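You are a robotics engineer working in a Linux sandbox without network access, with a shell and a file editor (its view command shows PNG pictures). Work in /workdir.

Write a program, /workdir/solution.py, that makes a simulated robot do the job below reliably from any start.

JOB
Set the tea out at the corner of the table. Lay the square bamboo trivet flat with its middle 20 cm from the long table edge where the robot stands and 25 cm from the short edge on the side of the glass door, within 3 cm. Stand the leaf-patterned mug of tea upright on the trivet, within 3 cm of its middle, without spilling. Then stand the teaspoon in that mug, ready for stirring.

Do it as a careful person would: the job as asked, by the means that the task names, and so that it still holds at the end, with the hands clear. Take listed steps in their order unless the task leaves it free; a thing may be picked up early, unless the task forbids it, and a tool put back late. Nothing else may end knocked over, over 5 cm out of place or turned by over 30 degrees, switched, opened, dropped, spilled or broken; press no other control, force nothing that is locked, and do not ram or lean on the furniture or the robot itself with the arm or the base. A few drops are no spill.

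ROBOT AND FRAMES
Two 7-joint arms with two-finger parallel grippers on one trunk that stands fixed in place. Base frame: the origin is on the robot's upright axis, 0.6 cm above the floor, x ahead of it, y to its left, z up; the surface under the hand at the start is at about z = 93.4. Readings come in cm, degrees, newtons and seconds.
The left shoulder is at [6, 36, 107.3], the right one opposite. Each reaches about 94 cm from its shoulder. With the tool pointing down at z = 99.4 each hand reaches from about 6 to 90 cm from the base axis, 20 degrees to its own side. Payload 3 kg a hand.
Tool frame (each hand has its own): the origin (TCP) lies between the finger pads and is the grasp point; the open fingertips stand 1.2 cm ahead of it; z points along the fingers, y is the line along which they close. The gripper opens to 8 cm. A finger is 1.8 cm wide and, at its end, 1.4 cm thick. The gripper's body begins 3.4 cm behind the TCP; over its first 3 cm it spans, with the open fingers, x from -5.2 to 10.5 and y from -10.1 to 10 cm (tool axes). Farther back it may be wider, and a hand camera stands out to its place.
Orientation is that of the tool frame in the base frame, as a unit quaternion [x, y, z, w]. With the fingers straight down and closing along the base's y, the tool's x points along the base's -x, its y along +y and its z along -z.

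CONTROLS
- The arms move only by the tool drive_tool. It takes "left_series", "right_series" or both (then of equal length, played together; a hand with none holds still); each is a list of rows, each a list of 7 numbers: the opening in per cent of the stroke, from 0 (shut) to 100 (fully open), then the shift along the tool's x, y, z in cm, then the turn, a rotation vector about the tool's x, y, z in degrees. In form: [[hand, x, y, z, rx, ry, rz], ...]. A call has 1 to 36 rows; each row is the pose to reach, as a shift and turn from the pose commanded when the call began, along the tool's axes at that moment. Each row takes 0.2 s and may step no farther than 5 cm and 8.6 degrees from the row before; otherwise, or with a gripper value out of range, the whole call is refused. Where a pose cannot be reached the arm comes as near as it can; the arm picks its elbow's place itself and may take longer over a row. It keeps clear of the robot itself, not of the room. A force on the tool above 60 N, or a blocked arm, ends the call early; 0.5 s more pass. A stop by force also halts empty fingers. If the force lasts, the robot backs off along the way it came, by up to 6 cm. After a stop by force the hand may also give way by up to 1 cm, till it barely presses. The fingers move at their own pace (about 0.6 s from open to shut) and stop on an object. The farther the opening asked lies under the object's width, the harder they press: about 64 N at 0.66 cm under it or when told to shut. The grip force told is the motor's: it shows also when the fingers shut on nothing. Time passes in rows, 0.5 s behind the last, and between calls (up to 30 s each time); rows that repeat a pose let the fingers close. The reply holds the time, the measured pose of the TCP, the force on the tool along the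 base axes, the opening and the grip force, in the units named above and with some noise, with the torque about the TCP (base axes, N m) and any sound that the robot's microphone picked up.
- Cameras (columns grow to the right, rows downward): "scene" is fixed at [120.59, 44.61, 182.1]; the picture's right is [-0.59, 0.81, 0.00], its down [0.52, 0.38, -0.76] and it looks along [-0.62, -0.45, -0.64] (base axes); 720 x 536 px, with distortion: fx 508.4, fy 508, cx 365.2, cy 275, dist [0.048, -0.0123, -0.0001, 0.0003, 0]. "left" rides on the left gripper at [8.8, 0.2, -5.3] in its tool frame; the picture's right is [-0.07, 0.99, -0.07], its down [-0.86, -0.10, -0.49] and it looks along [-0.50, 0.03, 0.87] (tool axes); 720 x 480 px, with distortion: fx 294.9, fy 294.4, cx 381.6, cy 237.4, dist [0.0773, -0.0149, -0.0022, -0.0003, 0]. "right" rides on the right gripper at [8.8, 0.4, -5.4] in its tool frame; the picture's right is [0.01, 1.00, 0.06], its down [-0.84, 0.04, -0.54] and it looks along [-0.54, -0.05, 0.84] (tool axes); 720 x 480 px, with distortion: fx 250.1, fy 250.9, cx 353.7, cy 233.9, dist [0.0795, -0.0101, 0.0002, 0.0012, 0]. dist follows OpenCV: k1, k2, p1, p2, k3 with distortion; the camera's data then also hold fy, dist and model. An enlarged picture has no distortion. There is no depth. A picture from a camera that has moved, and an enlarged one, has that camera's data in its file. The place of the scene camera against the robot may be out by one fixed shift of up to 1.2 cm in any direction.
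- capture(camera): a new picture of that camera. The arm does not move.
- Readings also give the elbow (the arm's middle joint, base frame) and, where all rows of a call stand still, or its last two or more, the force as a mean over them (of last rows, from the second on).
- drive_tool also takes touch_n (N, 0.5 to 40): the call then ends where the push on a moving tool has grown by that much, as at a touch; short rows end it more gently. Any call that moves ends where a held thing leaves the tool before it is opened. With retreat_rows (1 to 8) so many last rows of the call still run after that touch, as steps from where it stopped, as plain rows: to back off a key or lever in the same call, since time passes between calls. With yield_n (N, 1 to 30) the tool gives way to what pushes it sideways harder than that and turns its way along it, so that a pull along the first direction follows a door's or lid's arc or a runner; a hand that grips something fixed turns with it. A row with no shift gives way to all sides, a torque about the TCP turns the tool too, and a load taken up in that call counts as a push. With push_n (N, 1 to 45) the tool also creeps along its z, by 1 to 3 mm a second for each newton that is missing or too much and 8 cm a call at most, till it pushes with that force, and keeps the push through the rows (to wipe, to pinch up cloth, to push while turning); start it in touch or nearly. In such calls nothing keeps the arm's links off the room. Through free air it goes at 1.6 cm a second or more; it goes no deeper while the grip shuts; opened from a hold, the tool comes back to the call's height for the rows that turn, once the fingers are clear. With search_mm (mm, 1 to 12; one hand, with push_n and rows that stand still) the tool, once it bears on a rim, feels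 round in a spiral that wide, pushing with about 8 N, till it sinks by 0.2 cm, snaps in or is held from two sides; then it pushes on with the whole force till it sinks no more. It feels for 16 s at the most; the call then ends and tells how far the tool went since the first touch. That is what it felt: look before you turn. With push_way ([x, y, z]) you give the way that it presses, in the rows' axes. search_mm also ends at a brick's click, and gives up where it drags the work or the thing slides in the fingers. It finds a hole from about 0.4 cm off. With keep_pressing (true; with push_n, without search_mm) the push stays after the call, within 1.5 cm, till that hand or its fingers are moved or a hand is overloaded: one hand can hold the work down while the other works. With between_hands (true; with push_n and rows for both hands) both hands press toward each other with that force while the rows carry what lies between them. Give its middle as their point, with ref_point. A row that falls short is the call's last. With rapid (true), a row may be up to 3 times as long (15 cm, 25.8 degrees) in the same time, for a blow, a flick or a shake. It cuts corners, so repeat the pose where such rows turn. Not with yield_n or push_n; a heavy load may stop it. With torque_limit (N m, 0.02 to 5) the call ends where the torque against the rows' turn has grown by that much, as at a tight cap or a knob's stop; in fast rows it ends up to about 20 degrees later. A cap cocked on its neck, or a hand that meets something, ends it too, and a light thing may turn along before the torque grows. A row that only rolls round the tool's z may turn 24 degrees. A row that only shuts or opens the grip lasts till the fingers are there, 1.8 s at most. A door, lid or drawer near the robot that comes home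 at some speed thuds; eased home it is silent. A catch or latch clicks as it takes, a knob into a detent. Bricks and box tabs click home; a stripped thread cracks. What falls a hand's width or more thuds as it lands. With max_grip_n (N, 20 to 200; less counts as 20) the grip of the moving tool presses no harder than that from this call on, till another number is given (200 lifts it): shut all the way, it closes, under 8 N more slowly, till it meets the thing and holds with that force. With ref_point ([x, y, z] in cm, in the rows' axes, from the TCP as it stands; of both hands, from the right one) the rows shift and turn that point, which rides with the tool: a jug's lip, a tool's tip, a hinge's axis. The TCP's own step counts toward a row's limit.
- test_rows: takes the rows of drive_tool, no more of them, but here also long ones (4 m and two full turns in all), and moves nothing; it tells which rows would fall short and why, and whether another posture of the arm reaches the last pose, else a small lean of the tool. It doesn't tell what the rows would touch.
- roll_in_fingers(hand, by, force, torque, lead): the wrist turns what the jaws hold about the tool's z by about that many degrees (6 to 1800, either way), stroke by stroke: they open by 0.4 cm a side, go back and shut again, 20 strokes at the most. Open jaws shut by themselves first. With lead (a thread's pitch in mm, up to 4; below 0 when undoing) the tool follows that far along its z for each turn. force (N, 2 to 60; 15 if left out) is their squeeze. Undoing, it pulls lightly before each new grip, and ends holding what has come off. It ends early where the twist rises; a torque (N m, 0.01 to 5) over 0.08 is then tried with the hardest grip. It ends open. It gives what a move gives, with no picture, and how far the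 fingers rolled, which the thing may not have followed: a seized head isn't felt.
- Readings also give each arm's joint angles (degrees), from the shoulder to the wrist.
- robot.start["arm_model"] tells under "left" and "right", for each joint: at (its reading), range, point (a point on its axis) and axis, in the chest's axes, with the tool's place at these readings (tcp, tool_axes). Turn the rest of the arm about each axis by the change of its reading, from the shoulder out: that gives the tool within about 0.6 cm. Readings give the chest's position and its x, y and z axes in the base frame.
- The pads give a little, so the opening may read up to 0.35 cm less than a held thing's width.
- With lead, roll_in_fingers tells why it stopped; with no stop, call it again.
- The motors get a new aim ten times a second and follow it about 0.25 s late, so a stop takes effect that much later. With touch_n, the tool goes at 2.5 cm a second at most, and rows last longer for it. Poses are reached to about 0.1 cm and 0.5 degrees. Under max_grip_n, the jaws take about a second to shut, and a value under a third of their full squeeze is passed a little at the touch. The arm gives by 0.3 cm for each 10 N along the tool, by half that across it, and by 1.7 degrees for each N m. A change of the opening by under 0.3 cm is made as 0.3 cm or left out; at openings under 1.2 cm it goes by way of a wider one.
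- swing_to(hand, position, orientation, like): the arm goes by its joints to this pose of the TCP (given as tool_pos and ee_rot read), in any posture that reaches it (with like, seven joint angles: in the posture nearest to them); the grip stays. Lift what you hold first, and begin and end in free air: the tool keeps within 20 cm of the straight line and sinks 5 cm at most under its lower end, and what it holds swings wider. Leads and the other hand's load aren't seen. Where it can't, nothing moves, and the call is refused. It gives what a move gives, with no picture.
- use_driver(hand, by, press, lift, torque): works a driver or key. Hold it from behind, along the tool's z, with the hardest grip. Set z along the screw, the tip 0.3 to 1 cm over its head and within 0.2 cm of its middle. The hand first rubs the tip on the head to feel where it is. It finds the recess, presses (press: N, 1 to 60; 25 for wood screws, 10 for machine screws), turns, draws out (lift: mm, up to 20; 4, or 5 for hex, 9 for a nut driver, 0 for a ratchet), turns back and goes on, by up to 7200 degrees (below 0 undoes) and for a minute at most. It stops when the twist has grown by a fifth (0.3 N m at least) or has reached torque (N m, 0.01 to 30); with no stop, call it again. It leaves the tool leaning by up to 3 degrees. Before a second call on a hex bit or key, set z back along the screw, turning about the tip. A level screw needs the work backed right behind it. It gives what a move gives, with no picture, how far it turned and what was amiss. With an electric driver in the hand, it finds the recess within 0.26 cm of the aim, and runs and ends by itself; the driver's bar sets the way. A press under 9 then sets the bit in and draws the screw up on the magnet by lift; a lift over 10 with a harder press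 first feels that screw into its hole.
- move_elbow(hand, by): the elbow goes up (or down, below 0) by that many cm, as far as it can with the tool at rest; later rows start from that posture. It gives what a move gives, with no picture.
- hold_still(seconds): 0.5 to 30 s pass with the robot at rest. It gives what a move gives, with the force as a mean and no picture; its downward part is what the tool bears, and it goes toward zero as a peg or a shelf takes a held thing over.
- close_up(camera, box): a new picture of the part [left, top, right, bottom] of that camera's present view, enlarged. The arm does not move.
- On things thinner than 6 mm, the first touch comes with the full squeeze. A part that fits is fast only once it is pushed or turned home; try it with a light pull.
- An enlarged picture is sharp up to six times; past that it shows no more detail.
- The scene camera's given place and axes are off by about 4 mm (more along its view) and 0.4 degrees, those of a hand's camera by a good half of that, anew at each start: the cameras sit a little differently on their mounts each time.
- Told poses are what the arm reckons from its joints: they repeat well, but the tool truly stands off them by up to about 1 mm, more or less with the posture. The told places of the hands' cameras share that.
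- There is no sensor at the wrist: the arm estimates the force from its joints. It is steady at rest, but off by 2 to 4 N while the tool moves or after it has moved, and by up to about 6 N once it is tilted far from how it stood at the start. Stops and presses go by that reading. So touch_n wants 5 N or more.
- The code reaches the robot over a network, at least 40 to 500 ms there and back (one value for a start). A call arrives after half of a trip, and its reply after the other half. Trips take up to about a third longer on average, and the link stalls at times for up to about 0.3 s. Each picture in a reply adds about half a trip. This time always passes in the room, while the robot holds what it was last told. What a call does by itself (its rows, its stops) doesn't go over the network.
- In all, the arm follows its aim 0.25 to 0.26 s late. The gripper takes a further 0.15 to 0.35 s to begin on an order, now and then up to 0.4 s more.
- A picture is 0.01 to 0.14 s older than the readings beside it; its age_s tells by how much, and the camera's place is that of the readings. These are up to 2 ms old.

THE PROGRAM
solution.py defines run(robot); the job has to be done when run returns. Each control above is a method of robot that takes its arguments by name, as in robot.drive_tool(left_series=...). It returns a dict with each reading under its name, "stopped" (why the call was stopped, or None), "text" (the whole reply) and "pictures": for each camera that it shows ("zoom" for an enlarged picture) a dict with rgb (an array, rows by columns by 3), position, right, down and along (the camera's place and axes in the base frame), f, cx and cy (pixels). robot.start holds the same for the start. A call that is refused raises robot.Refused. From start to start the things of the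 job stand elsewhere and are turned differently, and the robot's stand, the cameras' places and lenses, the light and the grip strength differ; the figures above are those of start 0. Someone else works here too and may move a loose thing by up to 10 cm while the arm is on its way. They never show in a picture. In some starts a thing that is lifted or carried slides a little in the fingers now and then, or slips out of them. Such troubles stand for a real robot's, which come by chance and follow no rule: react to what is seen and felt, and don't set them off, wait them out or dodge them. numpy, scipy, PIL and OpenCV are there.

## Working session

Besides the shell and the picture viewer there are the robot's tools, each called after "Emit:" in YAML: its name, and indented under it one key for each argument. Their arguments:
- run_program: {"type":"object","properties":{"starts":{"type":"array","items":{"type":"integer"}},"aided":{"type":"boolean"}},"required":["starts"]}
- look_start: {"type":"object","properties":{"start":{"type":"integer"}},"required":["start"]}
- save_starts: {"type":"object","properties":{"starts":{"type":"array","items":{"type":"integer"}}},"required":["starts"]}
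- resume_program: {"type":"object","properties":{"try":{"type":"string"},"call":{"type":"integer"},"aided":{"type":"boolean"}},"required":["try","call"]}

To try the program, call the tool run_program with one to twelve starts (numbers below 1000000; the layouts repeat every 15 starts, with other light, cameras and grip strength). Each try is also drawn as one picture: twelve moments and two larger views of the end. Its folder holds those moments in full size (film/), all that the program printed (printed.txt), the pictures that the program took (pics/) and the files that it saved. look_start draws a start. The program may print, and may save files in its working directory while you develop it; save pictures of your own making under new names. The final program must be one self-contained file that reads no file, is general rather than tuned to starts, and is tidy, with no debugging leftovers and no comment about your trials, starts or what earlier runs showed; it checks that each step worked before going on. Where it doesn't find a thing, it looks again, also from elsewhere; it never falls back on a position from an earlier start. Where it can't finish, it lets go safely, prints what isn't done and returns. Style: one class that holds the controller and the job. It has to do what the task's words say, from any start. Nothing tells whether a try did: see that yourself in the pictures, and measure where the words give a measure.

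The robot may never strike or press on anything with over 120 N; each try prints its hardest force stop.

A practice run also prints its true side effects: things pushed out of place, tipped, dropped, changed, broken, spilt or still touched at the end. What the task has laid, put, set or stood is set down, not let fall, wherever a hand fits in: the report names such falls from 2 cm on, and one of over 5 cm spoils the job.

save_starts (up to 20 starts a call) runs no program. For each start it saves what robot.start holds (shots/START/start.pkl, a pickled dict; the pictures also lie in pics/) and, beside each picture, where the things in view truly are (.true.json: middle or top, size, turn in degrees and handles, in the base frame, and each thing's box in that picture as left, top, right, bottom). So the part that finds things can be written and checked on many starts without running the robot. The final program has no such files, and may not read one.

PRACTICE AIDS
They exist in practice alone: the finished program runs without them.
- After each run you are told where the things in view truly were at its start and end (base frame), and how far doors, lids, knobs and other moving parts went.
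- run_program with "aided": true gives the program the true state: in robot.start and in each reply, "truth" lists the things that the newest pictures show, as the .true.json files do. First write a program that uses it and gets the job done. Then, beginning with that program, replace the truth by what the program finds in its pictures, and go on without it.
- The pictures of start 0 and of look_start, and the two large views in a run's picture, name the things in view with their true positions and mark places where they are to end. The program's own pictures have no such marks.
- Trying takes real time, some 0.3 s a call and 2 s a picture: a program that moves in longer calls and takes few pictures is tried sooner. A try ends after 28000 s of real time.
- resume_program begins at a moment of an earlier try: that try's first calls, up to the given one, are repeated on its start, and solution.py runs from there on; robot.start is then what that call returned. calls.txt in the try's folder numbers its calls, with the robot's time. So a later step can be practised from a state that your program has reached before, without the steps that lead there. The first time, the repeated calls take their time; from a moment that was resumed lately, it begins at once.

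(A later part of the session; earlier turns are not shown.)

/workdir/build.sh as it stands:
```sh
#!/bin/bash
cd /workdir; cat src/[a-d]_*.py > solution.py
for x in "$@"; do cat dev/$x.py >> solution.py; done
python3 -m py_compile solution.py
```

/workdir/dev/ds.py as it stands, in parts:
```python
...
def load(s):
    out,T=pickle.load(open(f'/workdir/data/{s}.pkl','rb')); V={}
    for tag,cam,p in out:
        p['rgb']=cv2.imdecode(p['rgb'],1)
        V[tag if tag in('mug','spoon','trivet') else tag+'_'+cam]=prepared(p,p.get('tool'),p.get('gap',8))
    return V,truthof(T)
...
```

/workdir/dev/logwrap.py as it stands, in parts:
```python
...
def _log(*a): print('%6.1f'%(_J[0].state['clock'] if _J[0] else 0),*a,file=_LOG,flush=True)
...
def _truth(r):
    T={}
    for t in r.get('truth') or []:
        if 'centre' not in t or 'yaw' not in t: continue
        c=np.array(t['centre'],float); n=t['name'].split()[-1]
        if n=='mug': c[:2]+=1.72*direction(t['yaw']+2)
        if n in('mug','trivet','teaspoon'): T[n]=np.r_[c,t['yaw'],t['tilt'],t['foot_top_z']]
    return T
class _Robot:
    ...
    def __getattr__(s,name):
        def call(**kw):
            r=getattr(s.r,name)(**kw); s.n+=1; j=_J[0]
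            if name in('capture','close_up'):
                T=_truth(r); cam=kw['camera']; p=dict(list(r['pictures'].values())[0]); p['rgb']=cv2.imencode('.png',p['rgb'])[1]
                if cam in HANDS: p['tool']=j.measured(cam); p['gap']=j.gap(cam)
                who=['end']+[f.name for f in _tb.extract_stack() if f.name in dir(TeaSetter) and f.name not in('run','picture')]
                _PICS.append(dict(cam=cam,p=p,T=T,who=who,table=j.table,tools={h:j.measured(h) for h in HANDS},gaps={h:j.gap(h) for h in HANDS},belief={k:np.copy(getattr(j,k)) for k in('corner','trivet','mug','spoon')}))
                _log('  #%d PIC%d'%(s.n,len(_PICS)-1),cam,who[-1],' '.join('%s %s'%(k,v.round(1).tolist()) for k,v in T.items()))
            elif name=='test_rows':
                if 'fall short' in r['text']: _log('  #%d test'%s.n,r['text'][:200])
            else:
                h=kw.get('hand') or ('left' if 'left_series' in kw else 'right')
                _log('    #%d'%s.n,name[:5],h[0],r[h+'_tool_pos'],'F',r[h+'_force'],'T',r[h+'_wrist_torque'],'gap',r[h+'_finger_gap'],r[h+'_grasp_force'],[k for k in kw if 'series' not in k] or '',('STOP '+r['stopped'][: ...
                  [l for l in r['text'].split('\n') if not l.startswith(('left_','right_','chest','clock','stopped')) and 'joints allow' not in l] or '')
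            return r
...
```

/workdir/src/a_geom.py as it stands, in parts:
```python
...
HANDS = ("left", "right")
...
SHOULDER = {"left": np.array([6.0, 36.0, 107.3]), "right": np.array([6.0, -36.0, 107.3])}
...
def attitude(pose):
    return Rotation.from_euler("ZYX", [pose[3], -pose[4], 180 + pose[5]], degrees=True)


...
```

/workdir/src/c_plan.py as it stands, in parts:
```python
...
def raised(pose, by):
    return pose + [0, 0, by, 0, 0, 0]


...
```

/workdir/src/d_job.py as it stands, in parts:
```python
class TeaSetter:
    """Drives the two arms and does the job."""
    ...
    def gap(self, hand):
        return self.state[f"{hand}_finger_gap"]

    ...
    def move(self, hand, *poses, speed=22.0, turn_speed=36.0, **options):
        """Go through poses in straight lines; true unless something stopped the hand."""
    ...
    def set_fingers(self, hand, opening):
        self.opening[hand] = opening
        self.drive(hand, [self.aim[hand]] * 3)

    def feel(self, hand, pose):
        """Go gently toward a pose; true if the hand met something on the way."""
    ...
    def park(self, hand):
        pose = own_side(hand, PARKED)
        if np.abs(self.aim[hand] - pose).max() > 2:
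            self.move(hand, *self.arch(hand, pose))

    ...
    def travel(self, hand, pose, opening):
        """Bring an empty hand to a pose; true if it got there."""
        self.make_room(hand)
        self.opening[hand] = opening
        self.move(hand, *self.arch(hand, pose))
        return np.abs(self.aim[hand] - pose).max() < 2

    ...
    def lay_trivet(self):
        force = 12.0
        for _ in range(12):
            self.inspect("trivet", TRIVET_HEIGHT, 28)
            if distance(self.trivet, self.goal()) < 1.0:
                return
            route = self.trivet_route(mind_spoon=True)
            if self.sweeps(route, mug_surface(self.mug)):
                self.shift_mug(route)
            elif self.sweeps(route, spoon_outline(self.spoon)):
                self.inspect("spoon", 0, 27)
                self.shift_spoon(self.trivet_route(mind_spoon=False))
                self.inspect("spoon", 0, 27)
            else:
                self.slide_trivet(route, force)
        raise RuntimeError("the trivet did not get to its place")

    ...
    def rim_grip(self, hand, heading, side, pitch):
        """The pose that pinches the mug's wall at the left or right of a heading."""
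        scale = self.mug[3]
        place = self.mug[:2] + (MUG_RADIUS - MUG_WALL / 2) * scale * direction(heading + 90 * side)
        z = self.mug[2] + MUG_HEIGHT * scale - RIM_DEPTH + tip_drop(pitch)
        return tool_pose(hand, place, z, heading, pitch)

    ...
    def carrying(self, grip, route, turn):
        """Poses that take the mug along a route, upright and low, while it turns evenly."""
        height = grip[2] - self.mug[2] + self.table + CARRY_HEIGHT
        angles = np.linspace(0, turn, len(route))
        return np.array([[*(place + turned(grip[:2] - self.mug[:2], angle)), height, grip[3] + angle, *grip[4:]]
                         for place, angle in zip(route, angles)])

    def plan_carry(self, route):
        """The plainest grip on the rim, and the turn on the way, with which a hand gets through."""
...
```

```bash
cd /workdir && cat > dev/ev.py <<'EOF'
import sys,re,glob,os
# short event list per run
for d in sorted(glob.glob('/workdir/runs/%s_start*'%sys.argv[1]),key=lambda d:int(d.split('start')[-1])):
    if len(sys.argv)>2 and d.split('start')[-1] not in sys.argv[2:]: continue
    out=[]
    for l in open(d+'/log.txt'):
        m=re.match(r'\s*([\d.]+) (\w+) (.*)-> (.*)',l)
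        if m:
            n,a,r=m[2],m[3],m[4]
            if n in('slide_trivet','carry_mug','shift_spoon','shift_mug'): out.append(n)
            elif n=='still_there' and r=='False': out.append('MOVED%s@%s'%(a.split(',')[0],m[1]))
            elif n=='pick_spoon' and r=='None': out.append('MISS@'+m[1])
            elif n=='dip_spoon': out.append('dip:'+r)
            elif n.startswith('check_') and r=='False': out.append(n.upper()+'@'+m[1])
        elif 'STOP' in l and 'as much as was asked' not in l: out.append('['+l.split()[0]+' '+l.split('STOP')[1][22:90]+']')
        elif re.search(r"\[['\"][^\]]* [^\]]* [^\]]* [^\]]*['\"]\]\s*$",l): out.append('{'+l.split()[0]+' '+l[l.rindex('['):][:70].strip()+'}')
        elif l.startswith(('RuntimeError','Refused','ValueError','TypeError','IndexError')): out.append(l.strip())
    print(d.split('start')[-1],' '.join(out))
EOF
python3 dev/ev.py 009 | sed 's/shift_spoon/ss/g'; grep -v "find_\(trivet\|mug\|corner\|handle\)" runs/009_start39/log.txt | sed -n 22,46p | cut -c1-260
```

```text
30 slide_trivet carry_mug MISS@115.6 ss ss ss ss ss ss ss ss RuntimeError: the spoon did not get into the mug
31 slide_trivet carry_mug ss ss ss ss ss ss ss ss RuntimeError: the spoon did not get into the mug
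32 slide_trivet slide_trivet carry_mug [131.8 ft hand): the held thing left the tool; the commanded pose is now th] ss ss ss ss ss ss ss [297.3 t hand): the held thing left the tool; the commanded pose is now the] MISS@302.5 ss RuntimeError: the spoon did not get into the mug
33 slide_trivet carry_mug ss ss ss ss ss ss ss ss RuntimeError: the spoon did not get into the mug
36 slide_trivet carry_mug MISS@135.3 ss ss ss ss [295.7 ht hand): the held thing left the tool; the commanded pose is now th] MISS@302.0 ss ss ss ss RuntimeError: the spoon did not get into the mug
37 [54.2 ht hand): the held thing left the tool; the commanded pose is now th] ss ss slide_trivet carry_mug ss ss ss ss ss ss ss ss RuntimeError: the spoon did not get into the mug
38 ss slide_trivet carry_mug ss {179.4 ['left hand out of reach, approached as far as the arm can: row 15 (ro} ss {224.2 ['left hand out of reach, approached as far as the arm can: row 16 (ro} ss {269.0 ['left hand out of reach, approached as far as the arm can: row 15 (ro} ss {313.3 ['left hand out of reach, approached as far as the arm can: row 16 (ro} ss {358.1 ['left hand out of reach, approached as far as the arm can: row 16 (ro} ss {402.6 ['left hand out of reach, approached as far as the arm can: row 16 (ro} ss {447.7 ['left hand out of reach, approached as far as the arm can: row 15 (ro} ss RuntimeError: the spoon did not get into the mug
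39 {40.7 ['right hand out of reach, approached as far as the arm can: row 20 (r} slide_trivet {57.2 ['right hand out of reach, approached as far as the arm can: row 20 (r} slide_trivet {73.8 ['right hand out of reach, approached as far as the arm can: row 20 (r} slide_trivet {90.3 ['right hand out of reach, approached as far as the arm can: row 20 (r} slide_trivet {106.9 ['right hand out of reach, approached as far as the arm can: row 20 (r} slide_trivet {123.4 ['right hand out of reach, approached as far as the arm can: row 20 (r} slide_trivet {139.9 ['right hand out of reach, approached as far as the arm can: row 20 (r} slide_trivet {156.5 ['right hand out of reach, approached as far as the arm can: row 20 (r} slide_trivet {173.0 ['right hand out of reach, approached as far as the arm can: row 20 (r} slide_trivet {189.5 ['right hand out of reach, approached as far as the arm can: row 20 (r} slide_trivet {207.5 ['right hand out of reach, approached as far as the arm can: row 20 (r} slide_trivet {224.0 ['right hand out of reach, approached as far as the arm can: row 20 (r} slide_trivet RuntimeError: the trivet did not get to its place
40 slide_trivet {69.1 ['left hand out of reach, approached as far as the arm can: row 4 (row} {71.1 ['left hand out of reach, approached as far as the arm can: row 1 (row} {72.4 ['right hand out of reach, approached as far as the arm can: row 13 (r} {76.7 ['left hand out of reach, approached as far as the arm can: row 1 (row} {78.1 ['left hand out of reach, approached as far as the arm can: row 1 (row} {87.1 ['left hand out of reach, approached as far as the arm can: row 1 (row} {96.1 ['left hand out of reach, approached as far as the arm can: row 1 (row} {98.3 ['left hand out of reach, approached as far as the arm can: row 1 (row} {100.1 ['left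 hand out of reach, approached as far as the arm can: row 1 (row} {102.0 ['left hand out of reach, approached as far as the arm can: row 1 (row} slide_trivet slide_trivet carry_mug ss ss ss ss ss ss ss ss RuntimeError: the spoon did not get into the mug
41 carry_mug shift_mug slide_trivet carry_mug ss ss ss ss ss ss ss ss RuntimeError: the spoon did not get into the mug
42 slide_trivet slide_trivet carry_mug ss ss ss ss ss ss ss [362.0 ht hand): the held thing left the tool; the commanded pose is now th] MISS@368.0 ss RuntimeError: the spoon did not get into the mug
43 slide_trivet carry_mug RuntimeError: no hand can get at the spoon
  35.0     #15 drive l [46.19, 32.47, 114.87] F [-0.2, -1.6, -0.4] T [0.28, -0.09, -0.19] gap 8.01 0.0   
  37.5   #16 PIC4 left inspect trivet [39.8, 32.7, 94.5, 42.0, 0.0, 94.1, 94.9] mug [87.4, -36.6, 99.1, -103.0, 0.0, 94.1, 104.1] teaspoon [38.2, 3.5, 94.8, -78.0, 0.0, 94.1, 95.5]
  37.5     #17 drive l [35.91, 47.98, 128.04] F [0.2, -0.9, -0.9] T [0.31, 0.07, -0.17] gap 8.01 0.0   
  40.7 plan_slide (arr(106, 2)) -> (right, arr(106, 6))
  40.7     #19 drive r [39.76, 31.01, 114.35] F [0.5, 0.7, 0.2] T [-0.03, 0.13, 0.04] gap 8.01 0.1   ['right hand out of reach, approached as far as the arm can: row 20 (row 20: the arm is stretched; short by 1.7 cm and 1.0 degrees)']
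  46.4 slide_trivet (arr(106, 2), 12.00) -> None
  46.4     #20 drive r [35.99, -48.02, 128.1] F [0.6, -0.2, -0.3] T [0.01, 0.3, -0.02] gap 8.01 0.1   
  51.5     #21 drive l [46.21, 32.42, 114.89] F [-0.5, -1.1, -1.1] T [0.23, 0.06, -0.23] gap 8.01 0.1   
  54.0   #22 PIC5 left inspect trivet [39.8, 32.7, 94.5, 42.0, 0.0, 94.1, 94.9] mug [87.4, -36.6, 99.1, -103.0, 0.0, 94.1, 104.1] teaspoon [38.2, 3.5, 94.8, -78.0, 0.0, 94.1, 95.5]
  54.0     #23 drive l [35.92, 47.97, 128.02] F [-0.8, -0.7, -1.1] T [0.3, -0.02, -0.13] gap 8.01 0.1   
  57.2 plan_slide (arr(106, 2)) -> (right, arr(106, 6))
  57.2     #25 drive r [39.58, 31.09, 114.3] F [1.5, 0.8, -0.4] T [0.13, 0.44, 0.02] gap 8.01 0.0   ['right hand out of reach, approached as far as the arm can: row 20 (row 20: the arm is stretched; short by 1.6 cm and 1.0 degrees)']
  62.9 slide_trivet (arr(106, 2), 12.00) -> None
  62.9     #26 drive r [35.86, -47.91, 128.19] F [1.2, 0.8, -0.1] T [-0.02, 0.47, 0.05] gap 8.01 0.0   
  68.1     #27 drive l [46.23, 32.42, 114.88] F [-0.1, 0.2, -1.0] T [-0.09, 0.17, -0.16] gap 8.01 0.0   
  70.6   #28 PIC6 left inspect trivet [39.8, 32.7, 94.5, 42.0, 0.0, 94.1, 94.9] mug [87.4, -36.6, 99.1, -103.0, 0.0, 94.1, 104.1] teaspoon [38.2, 3.5, 94.8, -78.0, 0.0, 94.1, 95.5]
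  70.6     #29 drive l [36.0, 48.07, 128.03] F [1.1, -1.1, -1.0] T [0.16, 0.04, -0.16] gap 8.01 0.1   
  73.8 plan_slide (arr(106, 2)) -> (right, arr(106, 6))
  73.8     #31 drive r [39.35, 31.22, 114.36] F [0.3, -0.7, -0.5] T [0.12, 0.24, -0.06] gap 8.01 0.2   ['right hand out of reach, approached as far as the arm can: row 20 (row 20: the arm is stretched; short by 1.6 cm and 1.0 degrees)']
  79.5 slide_trivet (arr(106, 2), 12.00) -> None
  79.5     #32 drive r [35.96, -48.02, 128.08] F [0.8, 1.2, 0.9] T [-0.19, 0.33, 0.1] gap 8.01 0.2   
  84.6     #33 drive l [46.19, 32.42, 114.84] F [-1.1, -0.6, -0.8] T [0.21, 0.0, -0.14] gap 8.01 0.0   
  87.0   #34 PIC7 left inspect trivet [39.8, 32.7, 94.5, 42.0, 0.0, 94.1, 94.9] mug [87.4, -36.6, 99.1, -103.0, 0.0, 94.1, 104.1] teaspoon [38.2, 3.5, 94.8, -78.0, 0.0, 94.1, 95.5]
  87.0     #35 drive l [35.93, 48.04, 128.04] F [0.0, -1.6, -0.4] T [0.34, -0.02, 0.01] gap 8.01 0.0   
  90.3 plan_slide (arr(106, 2)) -> (right, arr(106, 6))
```

```bash
cd /workdir && cat > dev/lg.sh <<'EOF'
#!/bin/bash
# lg.sh run start t0 t1 [thing]
awk -v a=$3 -v b=$4 '$1>=a && $1<=b' /workdir/runs/$1_start$2/log.txt | python3 -c "
import sys,re
keep='$5'
for l in sys.stdin:
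    if 'PIC' in l and keep:
        for n in('trivet','mug','teaspoon'):
            if n.replace('tea','') not in keep: l=re.sub(' '+n+r' \[[^\]]*\]','',l)
    l=re.sub(r' T \[[^\]]*\]','',l).replace('the force on the tool changed by as much as was asked','touch'); l=re.sub('; the commanded.*?(\[|$)',r' \1',l)
    print(re.sub(' +',' ',l.rstrip()).replace(', ',',')[:${6:-200}])"
EOF
chmod +x dev/lg.sh; dev/lg.sh 009 30 106 121 spoon; echo; dev/lg.sh 009 32 126 140 spoon;  echo; dev/lg.sh 009 37 48 62 spoon; echo; dev/lg.sh 009 36 126 140 spoon | grep PIC; echo; dev/lg.sh 009 40 37 79 trivet 300
```

```text
 106.9 #60 PIC16 left still_there teaspoon [65.8,4.0,94.1,149.0,0.0,93.4,94.8]
 106.9 find_spoon -> (0.62,[ 65.29 4.03 150.29])
 106.9 still_there (spoon,left) -> True
 106.9 #61 drive l [67.0,3.06,96.47] F [-0.2,-0.4,-0.1] gap 3.4 0.0
 108.6 #62 drive l [67.06,3.09,94.61] F [-0.2,-1.9,3.7] gap 3.4 0.0 ['touch_n']
 110.8 feel (left,[ 67.03 3.04 94.56 150.29 0. 0. ]) -> False
 110.8 #63 drive l [67.08,3.17,94.62] F [-0.7,0.0,3.5] gap 0.0 47.3
 112.4 #64 drive l [67.02,2.98,94.64] F [-1.0,0.0,3.6] gap 2.61 0.1
 113.8 #65 drive l [67.03,3.1,100.49] F [0.0,-1.2,-1.3] gap 2.61 0.1
 115.6 pick_spoon (left,(-2.00,0,0)) -> None
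 115.6 shift_spoon ([[ 41.86 -23.38]]) -> None
 115.6 #66 drive l [64.95,4.19,113.5] F [0.2,-1.3,1.1] gap 7.99 0.0
 117.4 #67 PIC17 left inspect teaspoon [59.3,6.4,94.1,149.0,0.0,93.4,94.8]
 117.4 find_spoon -> (0.64,[ 58.97 6.45 149.96])
 117.4 #68 drive l [61.59,4.93,113.46] F [0.7,-0.2,-0.5] gap 7.99 0.0
 119.1 #69 PIC18 left inspect teaspoon [59.3,6.4,94.1,149.0,0.0,93.4,94.8]
 119.1 find_spoon -> (0.60,[ 58.84 6.45 150.27])
 119.1 #70 drive l [36.1,48.03,128.11] F [0.5,-1.2,-0.6] gap 7.99 0.0

 126.4 #74 drive l [61.11,3.4,94.48] F [-1.3,1.1,1.6] gap 3.39 0.5 ['touch_n']
 128.6 feel (left,[ 61.15 3.4 94.4 236.51 0. 0. ]) -> False
 128.6 #75 drive l [61.1,3.4,94.47] F [-1.1,1.0,2.7] gap 0.67 20.4
 130.2 #76 drive l [61.17,3.43,96.38] F [-0.4,1.6,-1.8] gap 0.67 20.0
 131.8 #77 PIC19 left pick_spoon teaspoon [60.2,2.0,95.8,-124.0,1.0,95.1,96.6]
 131.8 pick_spoon (left,(-2.00,0,0)) -> [ 61.12 3.4 94.45 236.48 0.18 0.02]
 131.8 #78 drive l [62.65,6.5,96.46] F [-0.1,0.7,-0.3] gap 0.0 15.3 STOP stopped in row 17 (left hand): the held thing left the tool
 135.9 #79 drive l [62.67,6.52,96.45] F [-0.3,1.1,-0.5] gap 2.6 0.1
 137.5 #80 drive l [62.65,6.53,102.44] F [-0.9,1.2,-1.9] gap 2.6 0.0
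 139.3 shift_spoon ([[42.27 -1.33]]) -> None
 139.3 #81 drive l [65.42,5.06,113.29] F [-0.7,1.3,-0.2] gap 7.95 0.0

 48.8 #25 drive r [28.69,-13.24,94.5] F [-0.1,-0.6,2.3] gap 3.44 0.0 ['touch_n']
 51.0 feel (right,[ 28.63 -13.23 94.41 267.64 0. 0. ]) -> False
 51.0 #26 drive r [28.69,-13.24,94.5] F [0.6,-1.4,3.4] gap 0.67 23.4
 52.6 #27 drive r [28.61,-13.24,96.38] F [-1.0,-0.1,-0.9] gap 0.67 24.3
 54.2 #28 PIC7 right pick_spoon teaspoon [28.5,-15.1,95.8,-92.0,0.0,95.1,96.6]
 54.2 pick_spoon (right,(-2.00,0,0)) -> [ 28.67 -13.24 94.47 267.7 0.04 0.07]
 54.2 #29 drive r [47.08,-15.03,96.33] F [-0.6,-1.2,0.3] gap 0.0 17.3 STOP stopped in row 8 (right hand): the held thing left the tool
 56.4 #30 drive r [47.07,-15.02,96.33] F [0.5,-0.7,-0.2] gap 2.59 0.1
 57.8 #31 drive r [47.12,-15.02,102.37] F [0.1,-0.2,-0.9] gap 2.59 0.1
 59.6 shift_spoon (arr(77,2)) -> None
 59.6 #32 drive r [52.92,-12.12,113.28] F [0.5,-0.4,-0.9] gap 7.99 0.1

 138.8 #63 PIC15 left inspect teaspoon [72.1,1.2,95.2,99.0,18.0,94.0,96.3]

 38.2 touch_table () -> None
 38.2 find_corner -> None
 38.2 find_corner -> None
 38.2 find_corner -> None
 38.2 find_corner -> [ 20.63 -50.8 -3.9 ]
 38.2 survey () -> None
 38.2 #15 drive r [35.96,-47.84,128.06] F [-1.1,1.0,2.9] gap 1.06 0.1
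 41.5 #16 drive l [42.03,46.55,114.16] F [-0.2,0.5,-0.8] gap 7.99 0.0
 43.7 #17 PIC4 left inspect trivet [36.1,44.5,93.8,-93.0,0.0,93.4,94.2]
 43.7 find_trivet -> (0.94,[35.8 44.7 85. ])
 43.7 plan_slide (arr(118,2)) -> (left,arr(63,6))
 43.7 #19 drive l [35.68,44.63,109.64] F [0.7,1.3,-1.0] gap 7.99 0.1
 47.4 #20 PIC5 left still_there trivet [36.1,44.5,93.8,-93.0,0.0,93.4,94.2]
 47.4 find_trivet -> (0.94,[35.8 44.7 85. ])
 47.4 still_there (trivet,left) -> True
 47.4 #21 drive l [35.76,44.69,97.7] F [0.7,1.2,-0.3] gap 7.99 0.0
 50.3 #22 drive l [35.85,44.72,95.67] F [0.7,-0.3,-0.2] gap 7.99 0.0 ['touch_n'] STOP stopped in row 9 (left hand): touch
 53.2 #23 drive l [35.88,44.75,95.67] F [-1.3,0.3,1.7] gap 7.99 0.0 ['touch_n'] STOP stopped in row 4 (left hand): touch
 54.9 feel (left,[ 35.8 44.7 95.08 196.27 25. 0. ]) -> True
 54.9 #24 drive l [35.89,44.75,95.6] F [-2.9,0.3,11.6] gap 7.97 0.0 ['push_n','push_way']
 56.6 #25 drive l [49.19,18.17,95.63] F [-2.0,9.1,13.3] gap 7.87 0.1 ['push_n','push_way']
 61.8 #26 drive l [66.01,-0.0,95.64] F [-6.6,2.0,12.1] gap 7.94 0.0 ['push_n','push_way']
 67.1 #27 drive l [66.12,0.04,98.94] F [-0.1,-0.5,-3.1] gap 7.99 0.0
 69.1 slide_trivet (arr(118,2),12.00) -> None
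 69.1 #28 drive l [66.06,0.0,109.29] F [1.2,1.4,-0.7] gap 7.99 0.0 ['left hand out of reach,approached as far as the arm can: row 4 (row 4: the arm is stretched; short by 2.6 cm and 0.0 degrees)']
 71.1 #29 drive l [65.89,0.13,109.79] F [-0.2,1.9,-2.0] gap 7.99 0.1 ['left hand out of reach,approached as far as the arm can: row 1 (row 1: the arm is stretched; short by 0.8 cm and 0.0 degrees)']
 72.4 #30 drive r [59.88,-9.19,117.63] F [-1.0,-1.1,1.2] gap 7.99 0.0 ['right hand out of reach,approached as far as the arm can: row 13 (row 13: the arm would meet the other arm; short by 2.6 cm and 1.0 degrees)']
 76.7 #31 drive l [65.73,0.27,110.4] F [-0.2,0.9,-1.8] gap 7.99 0.3 ['left hand out of reach,approached as far as the arm can: row 1 (row 1: the arm is stretched; short by 0.8 cm and 0.0 degrees)']
 78.1 #32 PIC6 left overview trivet [68.6,-8.8,93.8,-93.0,0.0,93.4,94.2]
 78.1 #33 drive l [65.57,0.35,111.03] F [1.2,-0.6,-3.1] gap 7.99 0.1 ['left hand out of reach,approached as far as the arm can: row 1 (row 1: the arm is stretched; short by 0.8 cm and 0.0 degrees)']<string>:8: SyntaxWarning: invalid escape sequence '\['
<string>:8: SyntaxWarning: invalid escape sequence '\['
<string>:8: SyntaxWarning: invalid escape sequence '\['
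<string>:8: SyntaxWarning: invalid escape sequence '\['
<string>:8: SyntaxWarning: invalid escape sequence '\['
```

```bash
cd /workdir && sed -i "s/re.sub('; the commanded/re.sub(r'; the commanded/" dev/lg.sh; for s in 30 31 32 33 36 37 38 40 41 42 43; do echo $s $(grep -o "gap 0\.[3-9][0-9]* [0-9]*" runs/009_start$s/log.txt | awk '{print $3}' | awk 'NR%4==1' | tr '\n' ' ') '| mug tilt' $(grep "PIC.*carry_mug" runs/009_start$s/log.txt | sed 's/.* mug \[//;s/\].*//' | awk -F, '{print $5}' | tr -d '\n'); done; dev/lg.sh 009 32 288 303 spoon; dev/lg.sh 009 36 283 306 spoon; grep -h "PIC.*teaspoon" runs/009_start36/log.txt | sed 's/trivet \[.*teaspoon//' | sed -n 12,17p
```

```text
30 61 61 61 61 61 62 62 61 61 62 | mug tilt 1.0 1.0 1.0 1.0 1.0
31 0 0 52 51 51 51 52 52 51 52 52 | mug tilt 1.0 1.0 1.0 1.0
32 20 20 20 19 19 20 19 20 20 | mug tilt 1.0 1.0 1.0 1.0 1.0
33 0 0 63 63 63 64 64 64 63 64 63 | mug tilt 1.0 1.0 1.0
36 0 64 65 64 65 64 65 65 64 | mug tilt 1.0 1.0 1.0
37 23 23 23 24 23 24 24 24 24 23 24 | mug tilt 1.0 1.0 1.0
38 0 0 24 24 23 23 24 24 23 23 24 23 | mug tilt 2.0 1.0 1.0 1.0
40 31 32 31 32 31 32 32 32 31 32 | mug tilt 1.0 1.0 1.0 1.0
41 35 35 36 35 36 35 36 36 36 35 36 | mug tilt 2.0 1.0 2.0 1.0 1.0
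42 0 0 60 61 61 61 60 61 61 61 61 | mug tilt 2.0 2.0 2.0 2.0 2.0
43 54 54 | mug tilt 2.0 1.0 1.0
 291.6 #181 PIC45 left still_there teaspoon [72.6,10.0,93.9,49.0,0.0,93.2,94.6]
 291.6 find_spoon -> (0.65,[72.65 10.12 48.92])
 291.6 still_there (spoon,left) -> True
 291.6 #182 drive l [71.36,8.61,96.41] F [0.1,0.5,-0.2] gap 3.47 0.1
 293.3 #183 drive l [71.34,8.62,94.46] F [0.0,0.7,1.3] gap 3.47 0.0 ['touch_n']
 295.5 feel (left,[71.33 8.61 94.4 48.92 0. 0. ]) -> False
 295.5 #184 drive l [71.34,8.61,94.45] F [0.3,0.7,1.9] gap 0.67 19.9
 297.3 #185 drive l [71.35,8.61,96.39] F [0.2,1.1,-1.4] gap 0.0 15.6 STOP stopped in row 5 (left hand): the held thing left the tool
 299.1 #186 drive l [71.35,8.61,96.39] F [0.2,1.1,-1.4] gap 2.6 0.0
 300.7 #187 drive l [71.3,8.63,102.44] F [0.4,1.6,-1.0] gap 2.6 0.0
 302.5 pick_spoon (left,(-2.00,0,0)) -> None
 302.5 shift_spoon ([[42.27 -1.33]]) -> None
 302.5 Traceback (most recent call last):
 302.5 table 93.3 goal [42.63 -1.93]
 302.5 #188 PIC46 scene end teaspoon [72.3,9.8,93.9,48.0,13.0,92.9,95.0]
 283.8 #130 drive r [69.15,-1.38,104.54] F [0.7,-0.5,-1.2] gap 3.38 0.1
 288.4 #131 PIC29 right still_there teaspoon [70.7,-0.3,95.2,37.0,18.0,94.0,96.3]
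 288.4 find_spoon -> (0.67,[70.71 -0.15 34.83])
 288.4 still_there (spoon,right) -> True
 288.4 #132 drive r [69.05,-1.26,97.61] F [-0.4,0.0,0.7] gap 3.38 0.0
 291.0 #133 drive r [69.05,-1.23,95.72] F [-1.3,0.7,1.2] gap 3.38 0.1 ['touch_n']
 293.6 feel (right,[ 69.06 -1.3 95.63 394.83 0. 0. ]) -> False
 293.6 #134 drive r [69.04,-1.23,95.72] F [-0.9,1.3,-0.1] gap 0.59 65.4
 295.7 #135 drive r [69.05,-1.29,97.65] F [-0.8,0.8,-1.0] gap 0.0 49.8 STOP stopped in row 5 (right hand): the held thing left the tool
 297.8 #136 drive r [69.06,-1.29,97.66] F [-0.6,0.8,-1.1] gap 2.6 0.0
 299.7 #137 drive r [69.05,-1.29,103.7] F [-1.3,-0.7,0.5] gap 2.6 0.1
 302.0 pick_spoon (right,(-2.00,0,0)) -> None
 302.0 shift_spoon ([[40.62 -0.11]]) -> None
 302.0 #138 drive r [68.29,-1.58,114.54] F [-1.0,1.5,-0.6] gap 7.94 0.2
  93.6   #42 PIC11 right carry_mug  [64.3, 0.2, 95.2, 96.0, 0.0, 94.4, 95.9]
 104.5   #48 PIC12 right inspect  [64.3, 0.2, 95.2, 96.0, 0.0, 94.4, 95.9]
 113.2   #51 PIC13 left inspect  [64.3, 0.2, 95.2, 96.0, 0.0, 94.4, 95.9]
 123.9   #56 PIC14 left still_there  [64.3, 0.2, 95.2, 96.0, 0.0, 94.4, 95.9]
 138.8   #63 PIC15 left inspect  [72.1, 1.2, 95.2, 99.0, 18.0, 94.0, 96.3]
 141.4   #65 PIC16 left inspect  [72.1, 1.2, 95.2, 99.0, 18.0, 94.0, 96.3]
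```

```bash
cd /workdir/dev && cat > inhand.py <<'EOF'
from ds import *
for d in sorted(glob.glob('/workdir/runs/%s_start*'%sys.argv[1])):
    P=pickle.load(open(d+'/pics.pkl','rb')); out=[]; last=None
    for i,q in enumerate(P):
        h=q['cam']
        if h not in HANDS or not 0.2<q['gaps'][h]<0.95: last=None; continue
        n='mug' if any('carry' in w for w in q['who']) else 'teaspoon'
        if n not in q['T']: continue
        t=q['T'][n]; loc=attitude(q['tools'][h]).inv().apply(t[:3]-q['tools'][h][:3])
        if last is not None and np.abs(loc-last[0]).max()>0.2: out.append('%s#%d d%s tilt %d>%d'%(n,i,(loc-last[0]).round(1),last[1],t[4]))
        last=(loc,t[4])
    print(d.split('start')[-1],out)
EOF
python3 inhand.py 009; ./lg.sh 009 38 170 200 spoon 260 | grep -v find_; du -sh ../runs; df -h /workdir | tail -1
```

```text
30 []
31 []
32 []
33 []
36 []
37 []
38 []
39 []
40 []
41 []
42 []
43 []
 171.8 feel (left,[ 57.02 5.25 95.44 -37.8 0. 0. ]) -> False
 171.8 #91 drive l [57.03,5.28,95.5] F [-3.2,2.3,1.4] gap 2.56 0.2
 173.5 #92 drive l [57.06,5.27,101.41] F [-0.9,0.4,-1.6] gap 2.56 0.1
 175.3 shift_spoon ([[ 43.87 -25.69]]) -> None
 175.3 #93 drive l [58.99,3.98,114.27] F [-1.2,1.6,1.2] gap 7.99 0.0
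 179.4 #94 drive l [61.06,2.63,114.33] F [-1.0,0.5,1.0] gap 7.99 0.0 ['left hand out of reach,approached as far as the arm can: row 15 (row 15: joint 1 at its end (1 is at the shoulder); short by 0.2 cm and 3.0 degrees)']
 183.1 #95 drive l [36.02,47.94,128.08] F [-0.8,1.7,0.7] gap 7.99 0.1
 186.8 #96 drive r [58.4,3.79,114.24] F [-0.7,0.0,-0.3] gap 7.99 0.0
 190.8 #97 PIC24 right inspect teaspoon [58.4,4.2,94.9,-38.0,3.0,94.1,95.7]
 190.8 #98 drive r [36.0,-47.96,128.05] F [0.7,0.3,1.3] gap 7.99 0.0
 195.2 plan_dip () -> None
 195.2 plan_shift ([[ 43.87 -25.69]]) -> (left,(-2.00,0,0),[ 58.6 4.02 323.5 ],[ 56.99 5.21 95.39 -36.5 0. 0. ])
 195.2 #102 drive l [47.35,25.02,120.69] F [-1.1,2.1,1.3] gap 3.38 0.0
920M	../runs
/dev/vda        252G  2.5G   79G   4% /
```

```bash
cd /workdir && python3 - <<'EOF'
s=open('dev/logwrap.py').read()
s=s.replace("""                _log('    #%d'%s.n,name[:5]""","""                T=_truth(r); s.T=T; held=''
                if 0.2<r[h+'_finger_gap']<0.95 and r[h+'_grasp_force']>8 and T:
                    tp=np.array(r[h+'_tool_pos']); n=min((k for k in T if k!='trivet'),key=lambda k:abs(np.linalg.norm(T[k][:3]-tp)-4),default=None)
                    if n: held='HELD %s %s tilt %d foot %.1f'%(n,Rotation.from_quat(r[h+'_ee_rot']).inv().apply(T[n][:3]-tp).round(1),T[n][4],T[n][5]-j.table)
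                if 'out of reach' in r['text']: held+=' J%s'%r[h+'_joint angles']
                _log('    #%d'%s.n,name[:5]""")
s=s.replace("r[h+'_grasp_force'],[k","r[h+'_grasp_force'],held,[k")
open('dev/logwrap.py','w').write(s)
EOF
cat > dev/x_carry.py <<'EOF'

def run(robot):
    R=_Robot(robot); j=_J[0]=TeaSetter(R)
    for h in HANDS: j.park(h)
    T=_truth(robot.capture(camera='scene')); T.update(_truth(robot.start))
    j.table=T['trivet'][5]; j.trivet=np.r_[T['trivet'][:2],0]
    m=T['mug']; h='right'
    j.mug=np.array([m[0],m[1],j.table,1,m[3]+180])
    home=m[:2].copy(); toward=(SHOULDER[h][:2]-home); toward/=np.linalg.norm(toward)
    for k in range(8):
        target=home+toward*(9 if k%2==0 else 1)
        route=np.linspace(j.mug[:2],target,10)
        h,hold,turn=j.plan_carry(route); grip=j.rim_grip(h,*hold)
        if k==0: j.travel(h,raised(grip,8),3.0); robot.capture(camera=h)
        j.move(h,raised(grip,3)); j.feel(h,grip); j.set_fingers(h,0)
        poses=j.carrying(grip,route,0)
        ok=j.move(h,poses[0],speed=3)
        for p in (poses[-1],poses[0],poses[-1]):
            if ok: ok=j.move(h,p,speed=8)
        if j.gap(h)>0.2: j.feel(h,raised(j.aim[h],-2.2))
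        j.set_fingers(h,2.6); j.move(h,raised(j.aim[h],3))
        m=R.T['mug']; j.mug=np.array([m[0],m[1],j.table,1,m[3]+180])
        if m[4]>10: break
EOF
./build.sh logwrap x_carry
```

```text
(no output)
```

Emit:
run_program:
  starts: [32,36,37,42]
  aided: true

```text
start 32: the program ran to its end; ended at 171 s after 97 calls; force stops 0; side effects: none; picture: runs/010_start32/film.png
truly, at the start (base frame, cm): bamboo trivet middle [41.0, 43.5, 93.6], turned -3.0 degrees; table's near right corner top [36.2, 2.2, 93.2], turned -83.0 degrees; leaf-patterned mug middle [87.1, -16.1, 98.2], turned -81.0 degrees; bamboo trivet top [41.0, 43.5, 94.0], turned -1.0 degrees; teaspoon middle [60.2, 1.9, 93.9], turned -125.0 degrees; leaf mug top [87.4, -17.8, 93.8], turned -81.0 degrees; paper napkin middle [65.5, 47.3, 93.3], its own corners [[53.9, 53.6, 93.4], [53.9, 41.1, 93.3], [77.1, 41.1, 93.3], [77.1, 53.6, 93.3]], 100% lying open
truly, at the end (base frame, cm): bamboo trivet middle [41.0, 43.5, 93.6], turned -3.0 degrees; table's near right corner top [36.2, 2.2, 93.2], turned -83.0 degrees; leaf-patterned mug middle [87.3, -16.5, 98.2], turned -112.0 degrees; bamboo trivet top [41.0, 43.5, 94.0], turned -1.0 degrees; teaspoon middle [60.2, 1.9, 93.9], turned -125.0 degrees; leaf mug top [86.7, -18.1, 93.8], turned -112.0 degrees

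start 36: the program ran to its end; ended at 200 s after 99 calls; force stops 0; side effects: something was spilt; picture: runs/010_start36/film.png
truly, at the start (base frame, cm): bamboo trivet middle [48.6, 45.7, 94.8], turned -91.0 degrees; table's near right corner top [35.1, 5.5, 94.4], turned -96.0 degrees; leaf-patterned mug middle [52.1, -19.9, 99.5], turned -89.0 degrees; bamboo trivet top [48.6, 45.7, 95.2], turned -89.0 degrees; teaspoon middle [64.3, 0.2, 95.2], turned 96.0 degrees; paper napkin middle [73.8, 43.0, 94.5], its own corners [[63.9, 51.7, 94.6], [61.1, 39.5, 94.5], [83.7, 34.3, 94.5], [86.5, 46.4, 94.5]], 100% lying open
truly, at the end (base frame, cm): bamboo trivet middle [48.6, 45.7, 94.8], turned -91.0 degrees; table's near right corner top [35.1, 5.5, 94.4], turned -96.0 degrees; leaf-patterned mug middle [51.2, -20.3, 99.5], turned -85.0 degrees; bamboo trivet top [48.6, 45.7, 95.2], turned -89.0 degrees; teaspoon middle [64.3, 0.2, 95.2], turned 96.0 degrees

start 37: the program ran to its end; ended at 165 s after 99 calls; force stops 0; side effects: none; picture: runs/010_start37/film.png
truly, at the start (base frame, cm): bamboo trivet middle [32.1, 42.7, 93.6], turned 177.0 degrees; table's near right corner top [33.5, -22.9, 93.2], turned -89.0 degrees; leaf-patterned mug middle [57.4, -38.5, 98.2], turned -90.0 degrees; bamboo trivet top [32.1, 42.7, 94.0], turned 179.0 degrees; teaspoon middle [28.7, -15.1, 93.9], turned -92.0 degrees; paper napkin middle [67.4, 18.9, 93.3], its own corners [[56.5, 26.4, 93.4], [55.2, 14.0, 93.3], [78.2, 11.5, 93.3], [79.6, 23.9, 93.3]], 100% lying open
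truly, at the end (base frame, cm): bamboo trivet middle [32.1, 42.7, 93.6], turned 177.0 degrees; table's near right corner top [33.5, -22.9, 93.2], turned -89.0 degrees; leaf-patterned mug middle [57.1, -38.6, 98.2], turned -113.0 degrees; bamboo trivet top [32.1, 42.7, 94.0], turned 179.0 degrees; teaspoon middle [28.7, -15.1, 93.9], turned -92.0 degrees

start 42: the program ran to its end; ended at 178 s after 94 calls; force stops 0; side effects: the hand isn't clear of leaf mug; picture: runs/010_start42/film.png
truly, at the start (base frame, cm): bamboo trivet middle [53.2, 46.8, 93.9], turned 164.0 degrees; table's near right corner top [34.9, -15.5, 93.5], turned -85.0 degrees; leaf-patterned mug middle [80.6, 6.0, 98.5], turned -104.0 degrees; bamboo trivet top [53.2, 46.8, 94.2], turned 166.0 degrees; teaspoon middle [60.9, -4.1, 94.2], turned 119.0 degrees; leaf mug top [80.2, 4.4, 94.1], turned -104.0 degrees; paper napkin middle [66.1, 28.4, 93.5], its own corners [[54.7, 35.1, 93.6], [54.2, 22.7, 93.5], [77.4, 21.7, 93.5], [77.9, 34.2, 93.5]], 100% lying open
truly, at the end (base frame, cm): bamboo trivet middle [53.2, 46.8, 93.9], turned 164.0 degrees; table's near right corner top [34.9, -15.5, 93.5], turned -85.0 degrees; leaf-patterned mug middle [80.1, 5.2, 98.5], turned -120.0 degrees; teaspoon middle [60.9, -4.1, 94.2], turned 119.0 degrees; leaf mug top [79.3, 3.8, 94.1], turned -120.0 degrees; paper napkin middle [66.1, 28.4, 93.5], its own corners [[54.7, 35.1, 93.6], [54.2, 22.7, 93.5], [77.4, 21.7, 93.5], [77.9, 34.2, 93.5]], 100% lying open
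```

```bash
cd /workdir && dev/lg.sh 010 36 0 60 mug 170; for s in 32 36 37 42; do echo $s $(grep -o "HELD.*foot [0-9.-]*" runs/010_start$s/log.txt | sed 's/HELD mug//;s/  */ /g' | awk '{print $(NF-2)"/"$NF}' | tr '\n' ' '); done; python3 dev/ev.py 010; grep -h plan_carry runs/010_start{32,36,37,42}/log.txt | awk 'NR%8==1 || NR%8==2' | cut -c1-120
```

```text
 0.0 #1 drive l [35.98,47.97,128.02] F [-0.1,-0.6,-0.6] gap 8.0 0.0
 1.9 #2 drive r [35.97,-48.06,128.03] F [-0.8,1.0,-1.4] gap 8.0 0.1
 5.3 plan_carry (arr(10,2)) -> (right,(-162.70,1,0),0)
 5.3 #4 drive r [53.32,-25.29,111.72] F [-2.8,0.7,-0.3] gap 3.01 0.0
 9.3 #5 drive r [53.36,-25.27,106.67] F [0.1,1.0,1.4] gap 3.01 0.1
 11.7 #6 drive r [53.39,-25.28,103.73] F [1.0,0.4,1.3] gap 3.01 0.0 ['touch_n']
 14.9 feel (right,[ 53.33 -25.27 103.7 197.3 0. 0. ]) -> False
 14.9 #7 drive r [53.4,-25.28,103.77] F [1.2,0.5,1.4] gap 0.53 64.8 HELD mug [-0.1 3.7 4.3] tilt 0 foot 0.0
 16.9 #8 drive r [53.32,-25.26,105.37] F [-0.6,0.8,-6.5] gap 0.5 65.1 HELD mug [-0.1 3.6 4.3] tilt 1 foot 1.4
 18.9 #9 drive r [44.72,-27.99,105.46] F [-0.3,1.3,-2.2] gap 0.43 65.1 HELD mug [-0. 3.7 6. ] tilt 0 foot 0.0
 21.5 #10 drive r [53.33,-25.29,105.47] F [0.1,-0.4,4.4] gap 0.43 64.9 HELD mug [-0.1 3.7 6. ] tilt 0 foot 0.0
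 24.1 #11 drive r [44.69,-27.92,105.46] F [0.2,0.1,2.8] gap 0.43 64.9 HELD mug [-0.1 3.8 6. ] tilt 0 foot 0.0
 26.6 #12 drive r [44.63,-27.98,105.48] F [1.0,-0.2,-0.9] gap 0.43 65.4 HELD mug [-0.1 3.7 6. ] tilt 0 foot 0.0 ['touch_n'] STOP stopped in row 4 (right hand): touch
 28.3 feel (right,[ 44.72 -27.94 103.22 197.32 -0.09 0.01]) -> True
 28.3 #13 drive r [44.71,-27.92,105.48] F [-0.2,-0.9,1.4] gap 2.64 0.1
 30.2 #14 drive r [44.72,-27.9,108.47] F [-0.8,0.6,0.5] gap 2.64 0.1
 31.8 plan_carry (arr(10,2)) -> (right,(-162.74,1,0),0)
 31.8 #16 drive r [44.85,-27.97,106.67] F [0.2,0.2,0.2] gap 2.64 0.1
 33.8 #17 drive r [44.87,-27.97,103.68] F [-0.8,0.6,0.4] gap 2.64 0.1 ['touch_n']
 36.9 feel (right,[ 44.8 -27.95 103.7 197.26 0. 0. ]) -> False
 36.9 #18 drive r [44.87,-27.97,103.76] F [-0.3,0.0,1.9] gap 0.43 65.1 HELD mug [-0.1 3.7 4.3] tilt 0 foot 0.0
 38.9 #19 drive r [44.74,-27.9,105.36] F [0.9,-0.6,-6.0] gap 0.43 65.6 HELD mug [-0. 3.6 4.4] tilt 2 foot 1.3
 40.8 #20 drive r [52.34,-25.57,105.37] F [-1.9,0.3,-7.0] gap 0.43 64.7 HELD mug [-0.1 3.6 4.4] tilt 1 foot 1.5
 43.2 #21 drive r [44.88,-28.0,105.34] F [-0.6,0.9,-7.0] gap 0.43 65.0 HELD mug [-0. 3.7 4.3] tilt 1 foot 1.5
 45.6 #22 drive r [52.34,-25.56,105.38] F [-1.6,-0.5,-6.8] gap 0.43 65.0 HELD mug [-0.1 3.6 4.4] tilt 1 foot 1.5
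 48.0 #23 drive r [52.37,-25.58,103.77] F [-1.0,-0.6,-5.9] gap 0.43 65.2 HELD mug [-0.1 3.7 4.3] tilt 0 foot 0.0 ['touch_n'] STOP stopped in row 9 (right hand): touch
 50.8 #24 drive r [52.42,-25.56,103.81] F [-0.2,0.1,-5.0] gap 0.43 64.9 HELD mug [-0.1 3.7 4.3] tilt 1 foot 0.0 ['touch_n'] STOP stopped in row 3 (right hand): touch
 52.4 feel (right,[ 52.36 -25.56 103.19 197.35 0.04 -0.05]) -> True
 52.4 #25 drive r [52.38,-25.55,103.78] F [-0.1,-0.4,0.8] gap 2.64 0.1
 54.4 #26 drive r [52.33,-25.55,106.81] F [-0.9,0.4,0.9] gap 2.64 0.0
 56.0 plan_carry (arr(10,2)) -> (right,(-163.02,1,0),0)
 56.0 #28 drive r [52.64,-25.76,106.67] F [-2.6,1.2,1.4] gap 2.64 0.1
 57.9 #29 drive r [52.66,-25.77,103.69] F [-0.4,0.2,0.9] gap 2.64 0.1 ['touch_n']
32 0/0.0 1/1.4 1/1.5 1/1.6 1/1.5 0/0.0 1/0.0 0/0.0 1/1.4 1/1.2 1/1.3 1/1.2 1/0.0 0/0.0 0/0.0 2/1.4 2/1.4 1/1.4 1/1.5 0/0.0 0/0.0 0/0.0 1/1.4 1/1.4 1/1.5 1/1.4 0/0.0 0/0.0 0/0.0 1/1.4 1/1.4 1/1.5 1/1.5 0/0.0 0/0.0 0/0.0 3/1.1 3/1.2 2/1.2 7/0.2 1/0.0 1/0.0 0/0.0 1/1.5 0/0.0 1/1.4 1/1.2 1/1.3 2/0.9 1/0.0 1/0.0
36 0/0.0 1/1.4 0/0.0 0/0.0 0/0.0 0/0.0 0/0.0 2/1.3 1/1.5 1/1.5 1/1.5 0/0.0 1/0.0 0/0.0 1/1.4 1/1.5 1/1.6 1/1.5 0/0.0 1/0.0 0/0.0 2/1.4 1/1.5 1/1.6 1/1.5 0/0.0 0/0.0 0/0.0 2/1.4 2/1.4 1/1.4 1/1.6 0/0.0 1/0.0 1/0.0 1/1.4 1/1.4 1/1.5 1/1.4 1/0.0 1/0.0 1/0.0 2/1.3 1/1.5 1/1.4 1/1.5 1/0.0 0/0.0 1/0.0 2/1.4 0/0.0 0/0.0 0/0.0 0/0.0
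37 0/0.0 2/1.4 1/1.5 1/1.4 1/1.5 1/0.0 0/0.0 0/0.0 1/1.5 1/1.5 1/1.5 1/1.5 1/0.0 0/0.0 0/0.0 1/1.5 1/1.6 1/1.5 1/1.6 0/0.0 0/0.0 0/0.0 2/1.4 1/1.4 1/1.4 1/1.5 1/0.0 0/0.0 0/0.0 2/1.4 1/1.4 1/1.5 1/1.5 0/0.0 1/0.0 0/0.0 1/1.5 0/0.0 0/0.0 0/0.0 0/0.0 0/0.0 1/1.4 1/1.5 1/1.5 1/1.4 1/0.0 0/0.0 0/0.0 1/1.4 0/0.0 0/0.0 0/0.0 0/0.0
42 0/0.0 2/1.3 0/0.0 1/1.4 2/1.4 0/0.0 2/1.2 1/1.4 5/0.7 5/0.7 4/-0.3 4/-0.3 0/-0.1 2/1.2 2/1.3 2/1.3 2/1.3 2/-0.2 1/-0.1 0/0.0 1/1.5 1/1.5 1/1.5 1/1.4 0/-0.1 0/0.0 0/0.0 1/1.4 1/1.5 1/1.4 1/1.4 0/-0.1 0/-0.1 0/0.0 1/1.5 1/1.6 1/1.5 1/1.4 1/-0.1 1/-0.1 0/0.0 1/1.5 1/1.4 1/1.5 1/1.5 0/0.0 0/-0.1
32 [146.0 ht hand): the held thing left the tool; the commanded pose is now th]
36 
37 
42 [19.4 t hand): the held thing left the tool; the commanded pose is now the] [35.9 t hand): the held thing left the tool; the commanded pose is now the]
   5.6 plan_carry (arr(10, 2)) -> (right, (-197.39, 1, -20), 0)
  30.7 plan_carry (arr(10, 2)) -> (right, (-167.58, 1, -20), 0)
   5.3 plan_carry (arr(10, 2)) -> (right, (-162.70, 1, 0), 0)
  31.8 plan_carry (arr(10, 2)) -> (right, (-162.74, 1, 0), 0)
   5.4 plan_carry (arr(10, 2)) -> (right, (175.31, 1, 0), 0)
  29.0 plan_carry (arr(10, 2)) -> (right, (175.14, 1, 0), 0)
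   5.1 plan_carry (arr(10, 2)) -> (left, (156.89, 1, -20), 0)
  25.1 plan_carry (arr(10, 2)) -> (left, (153.18, 1, -10), 0)
```

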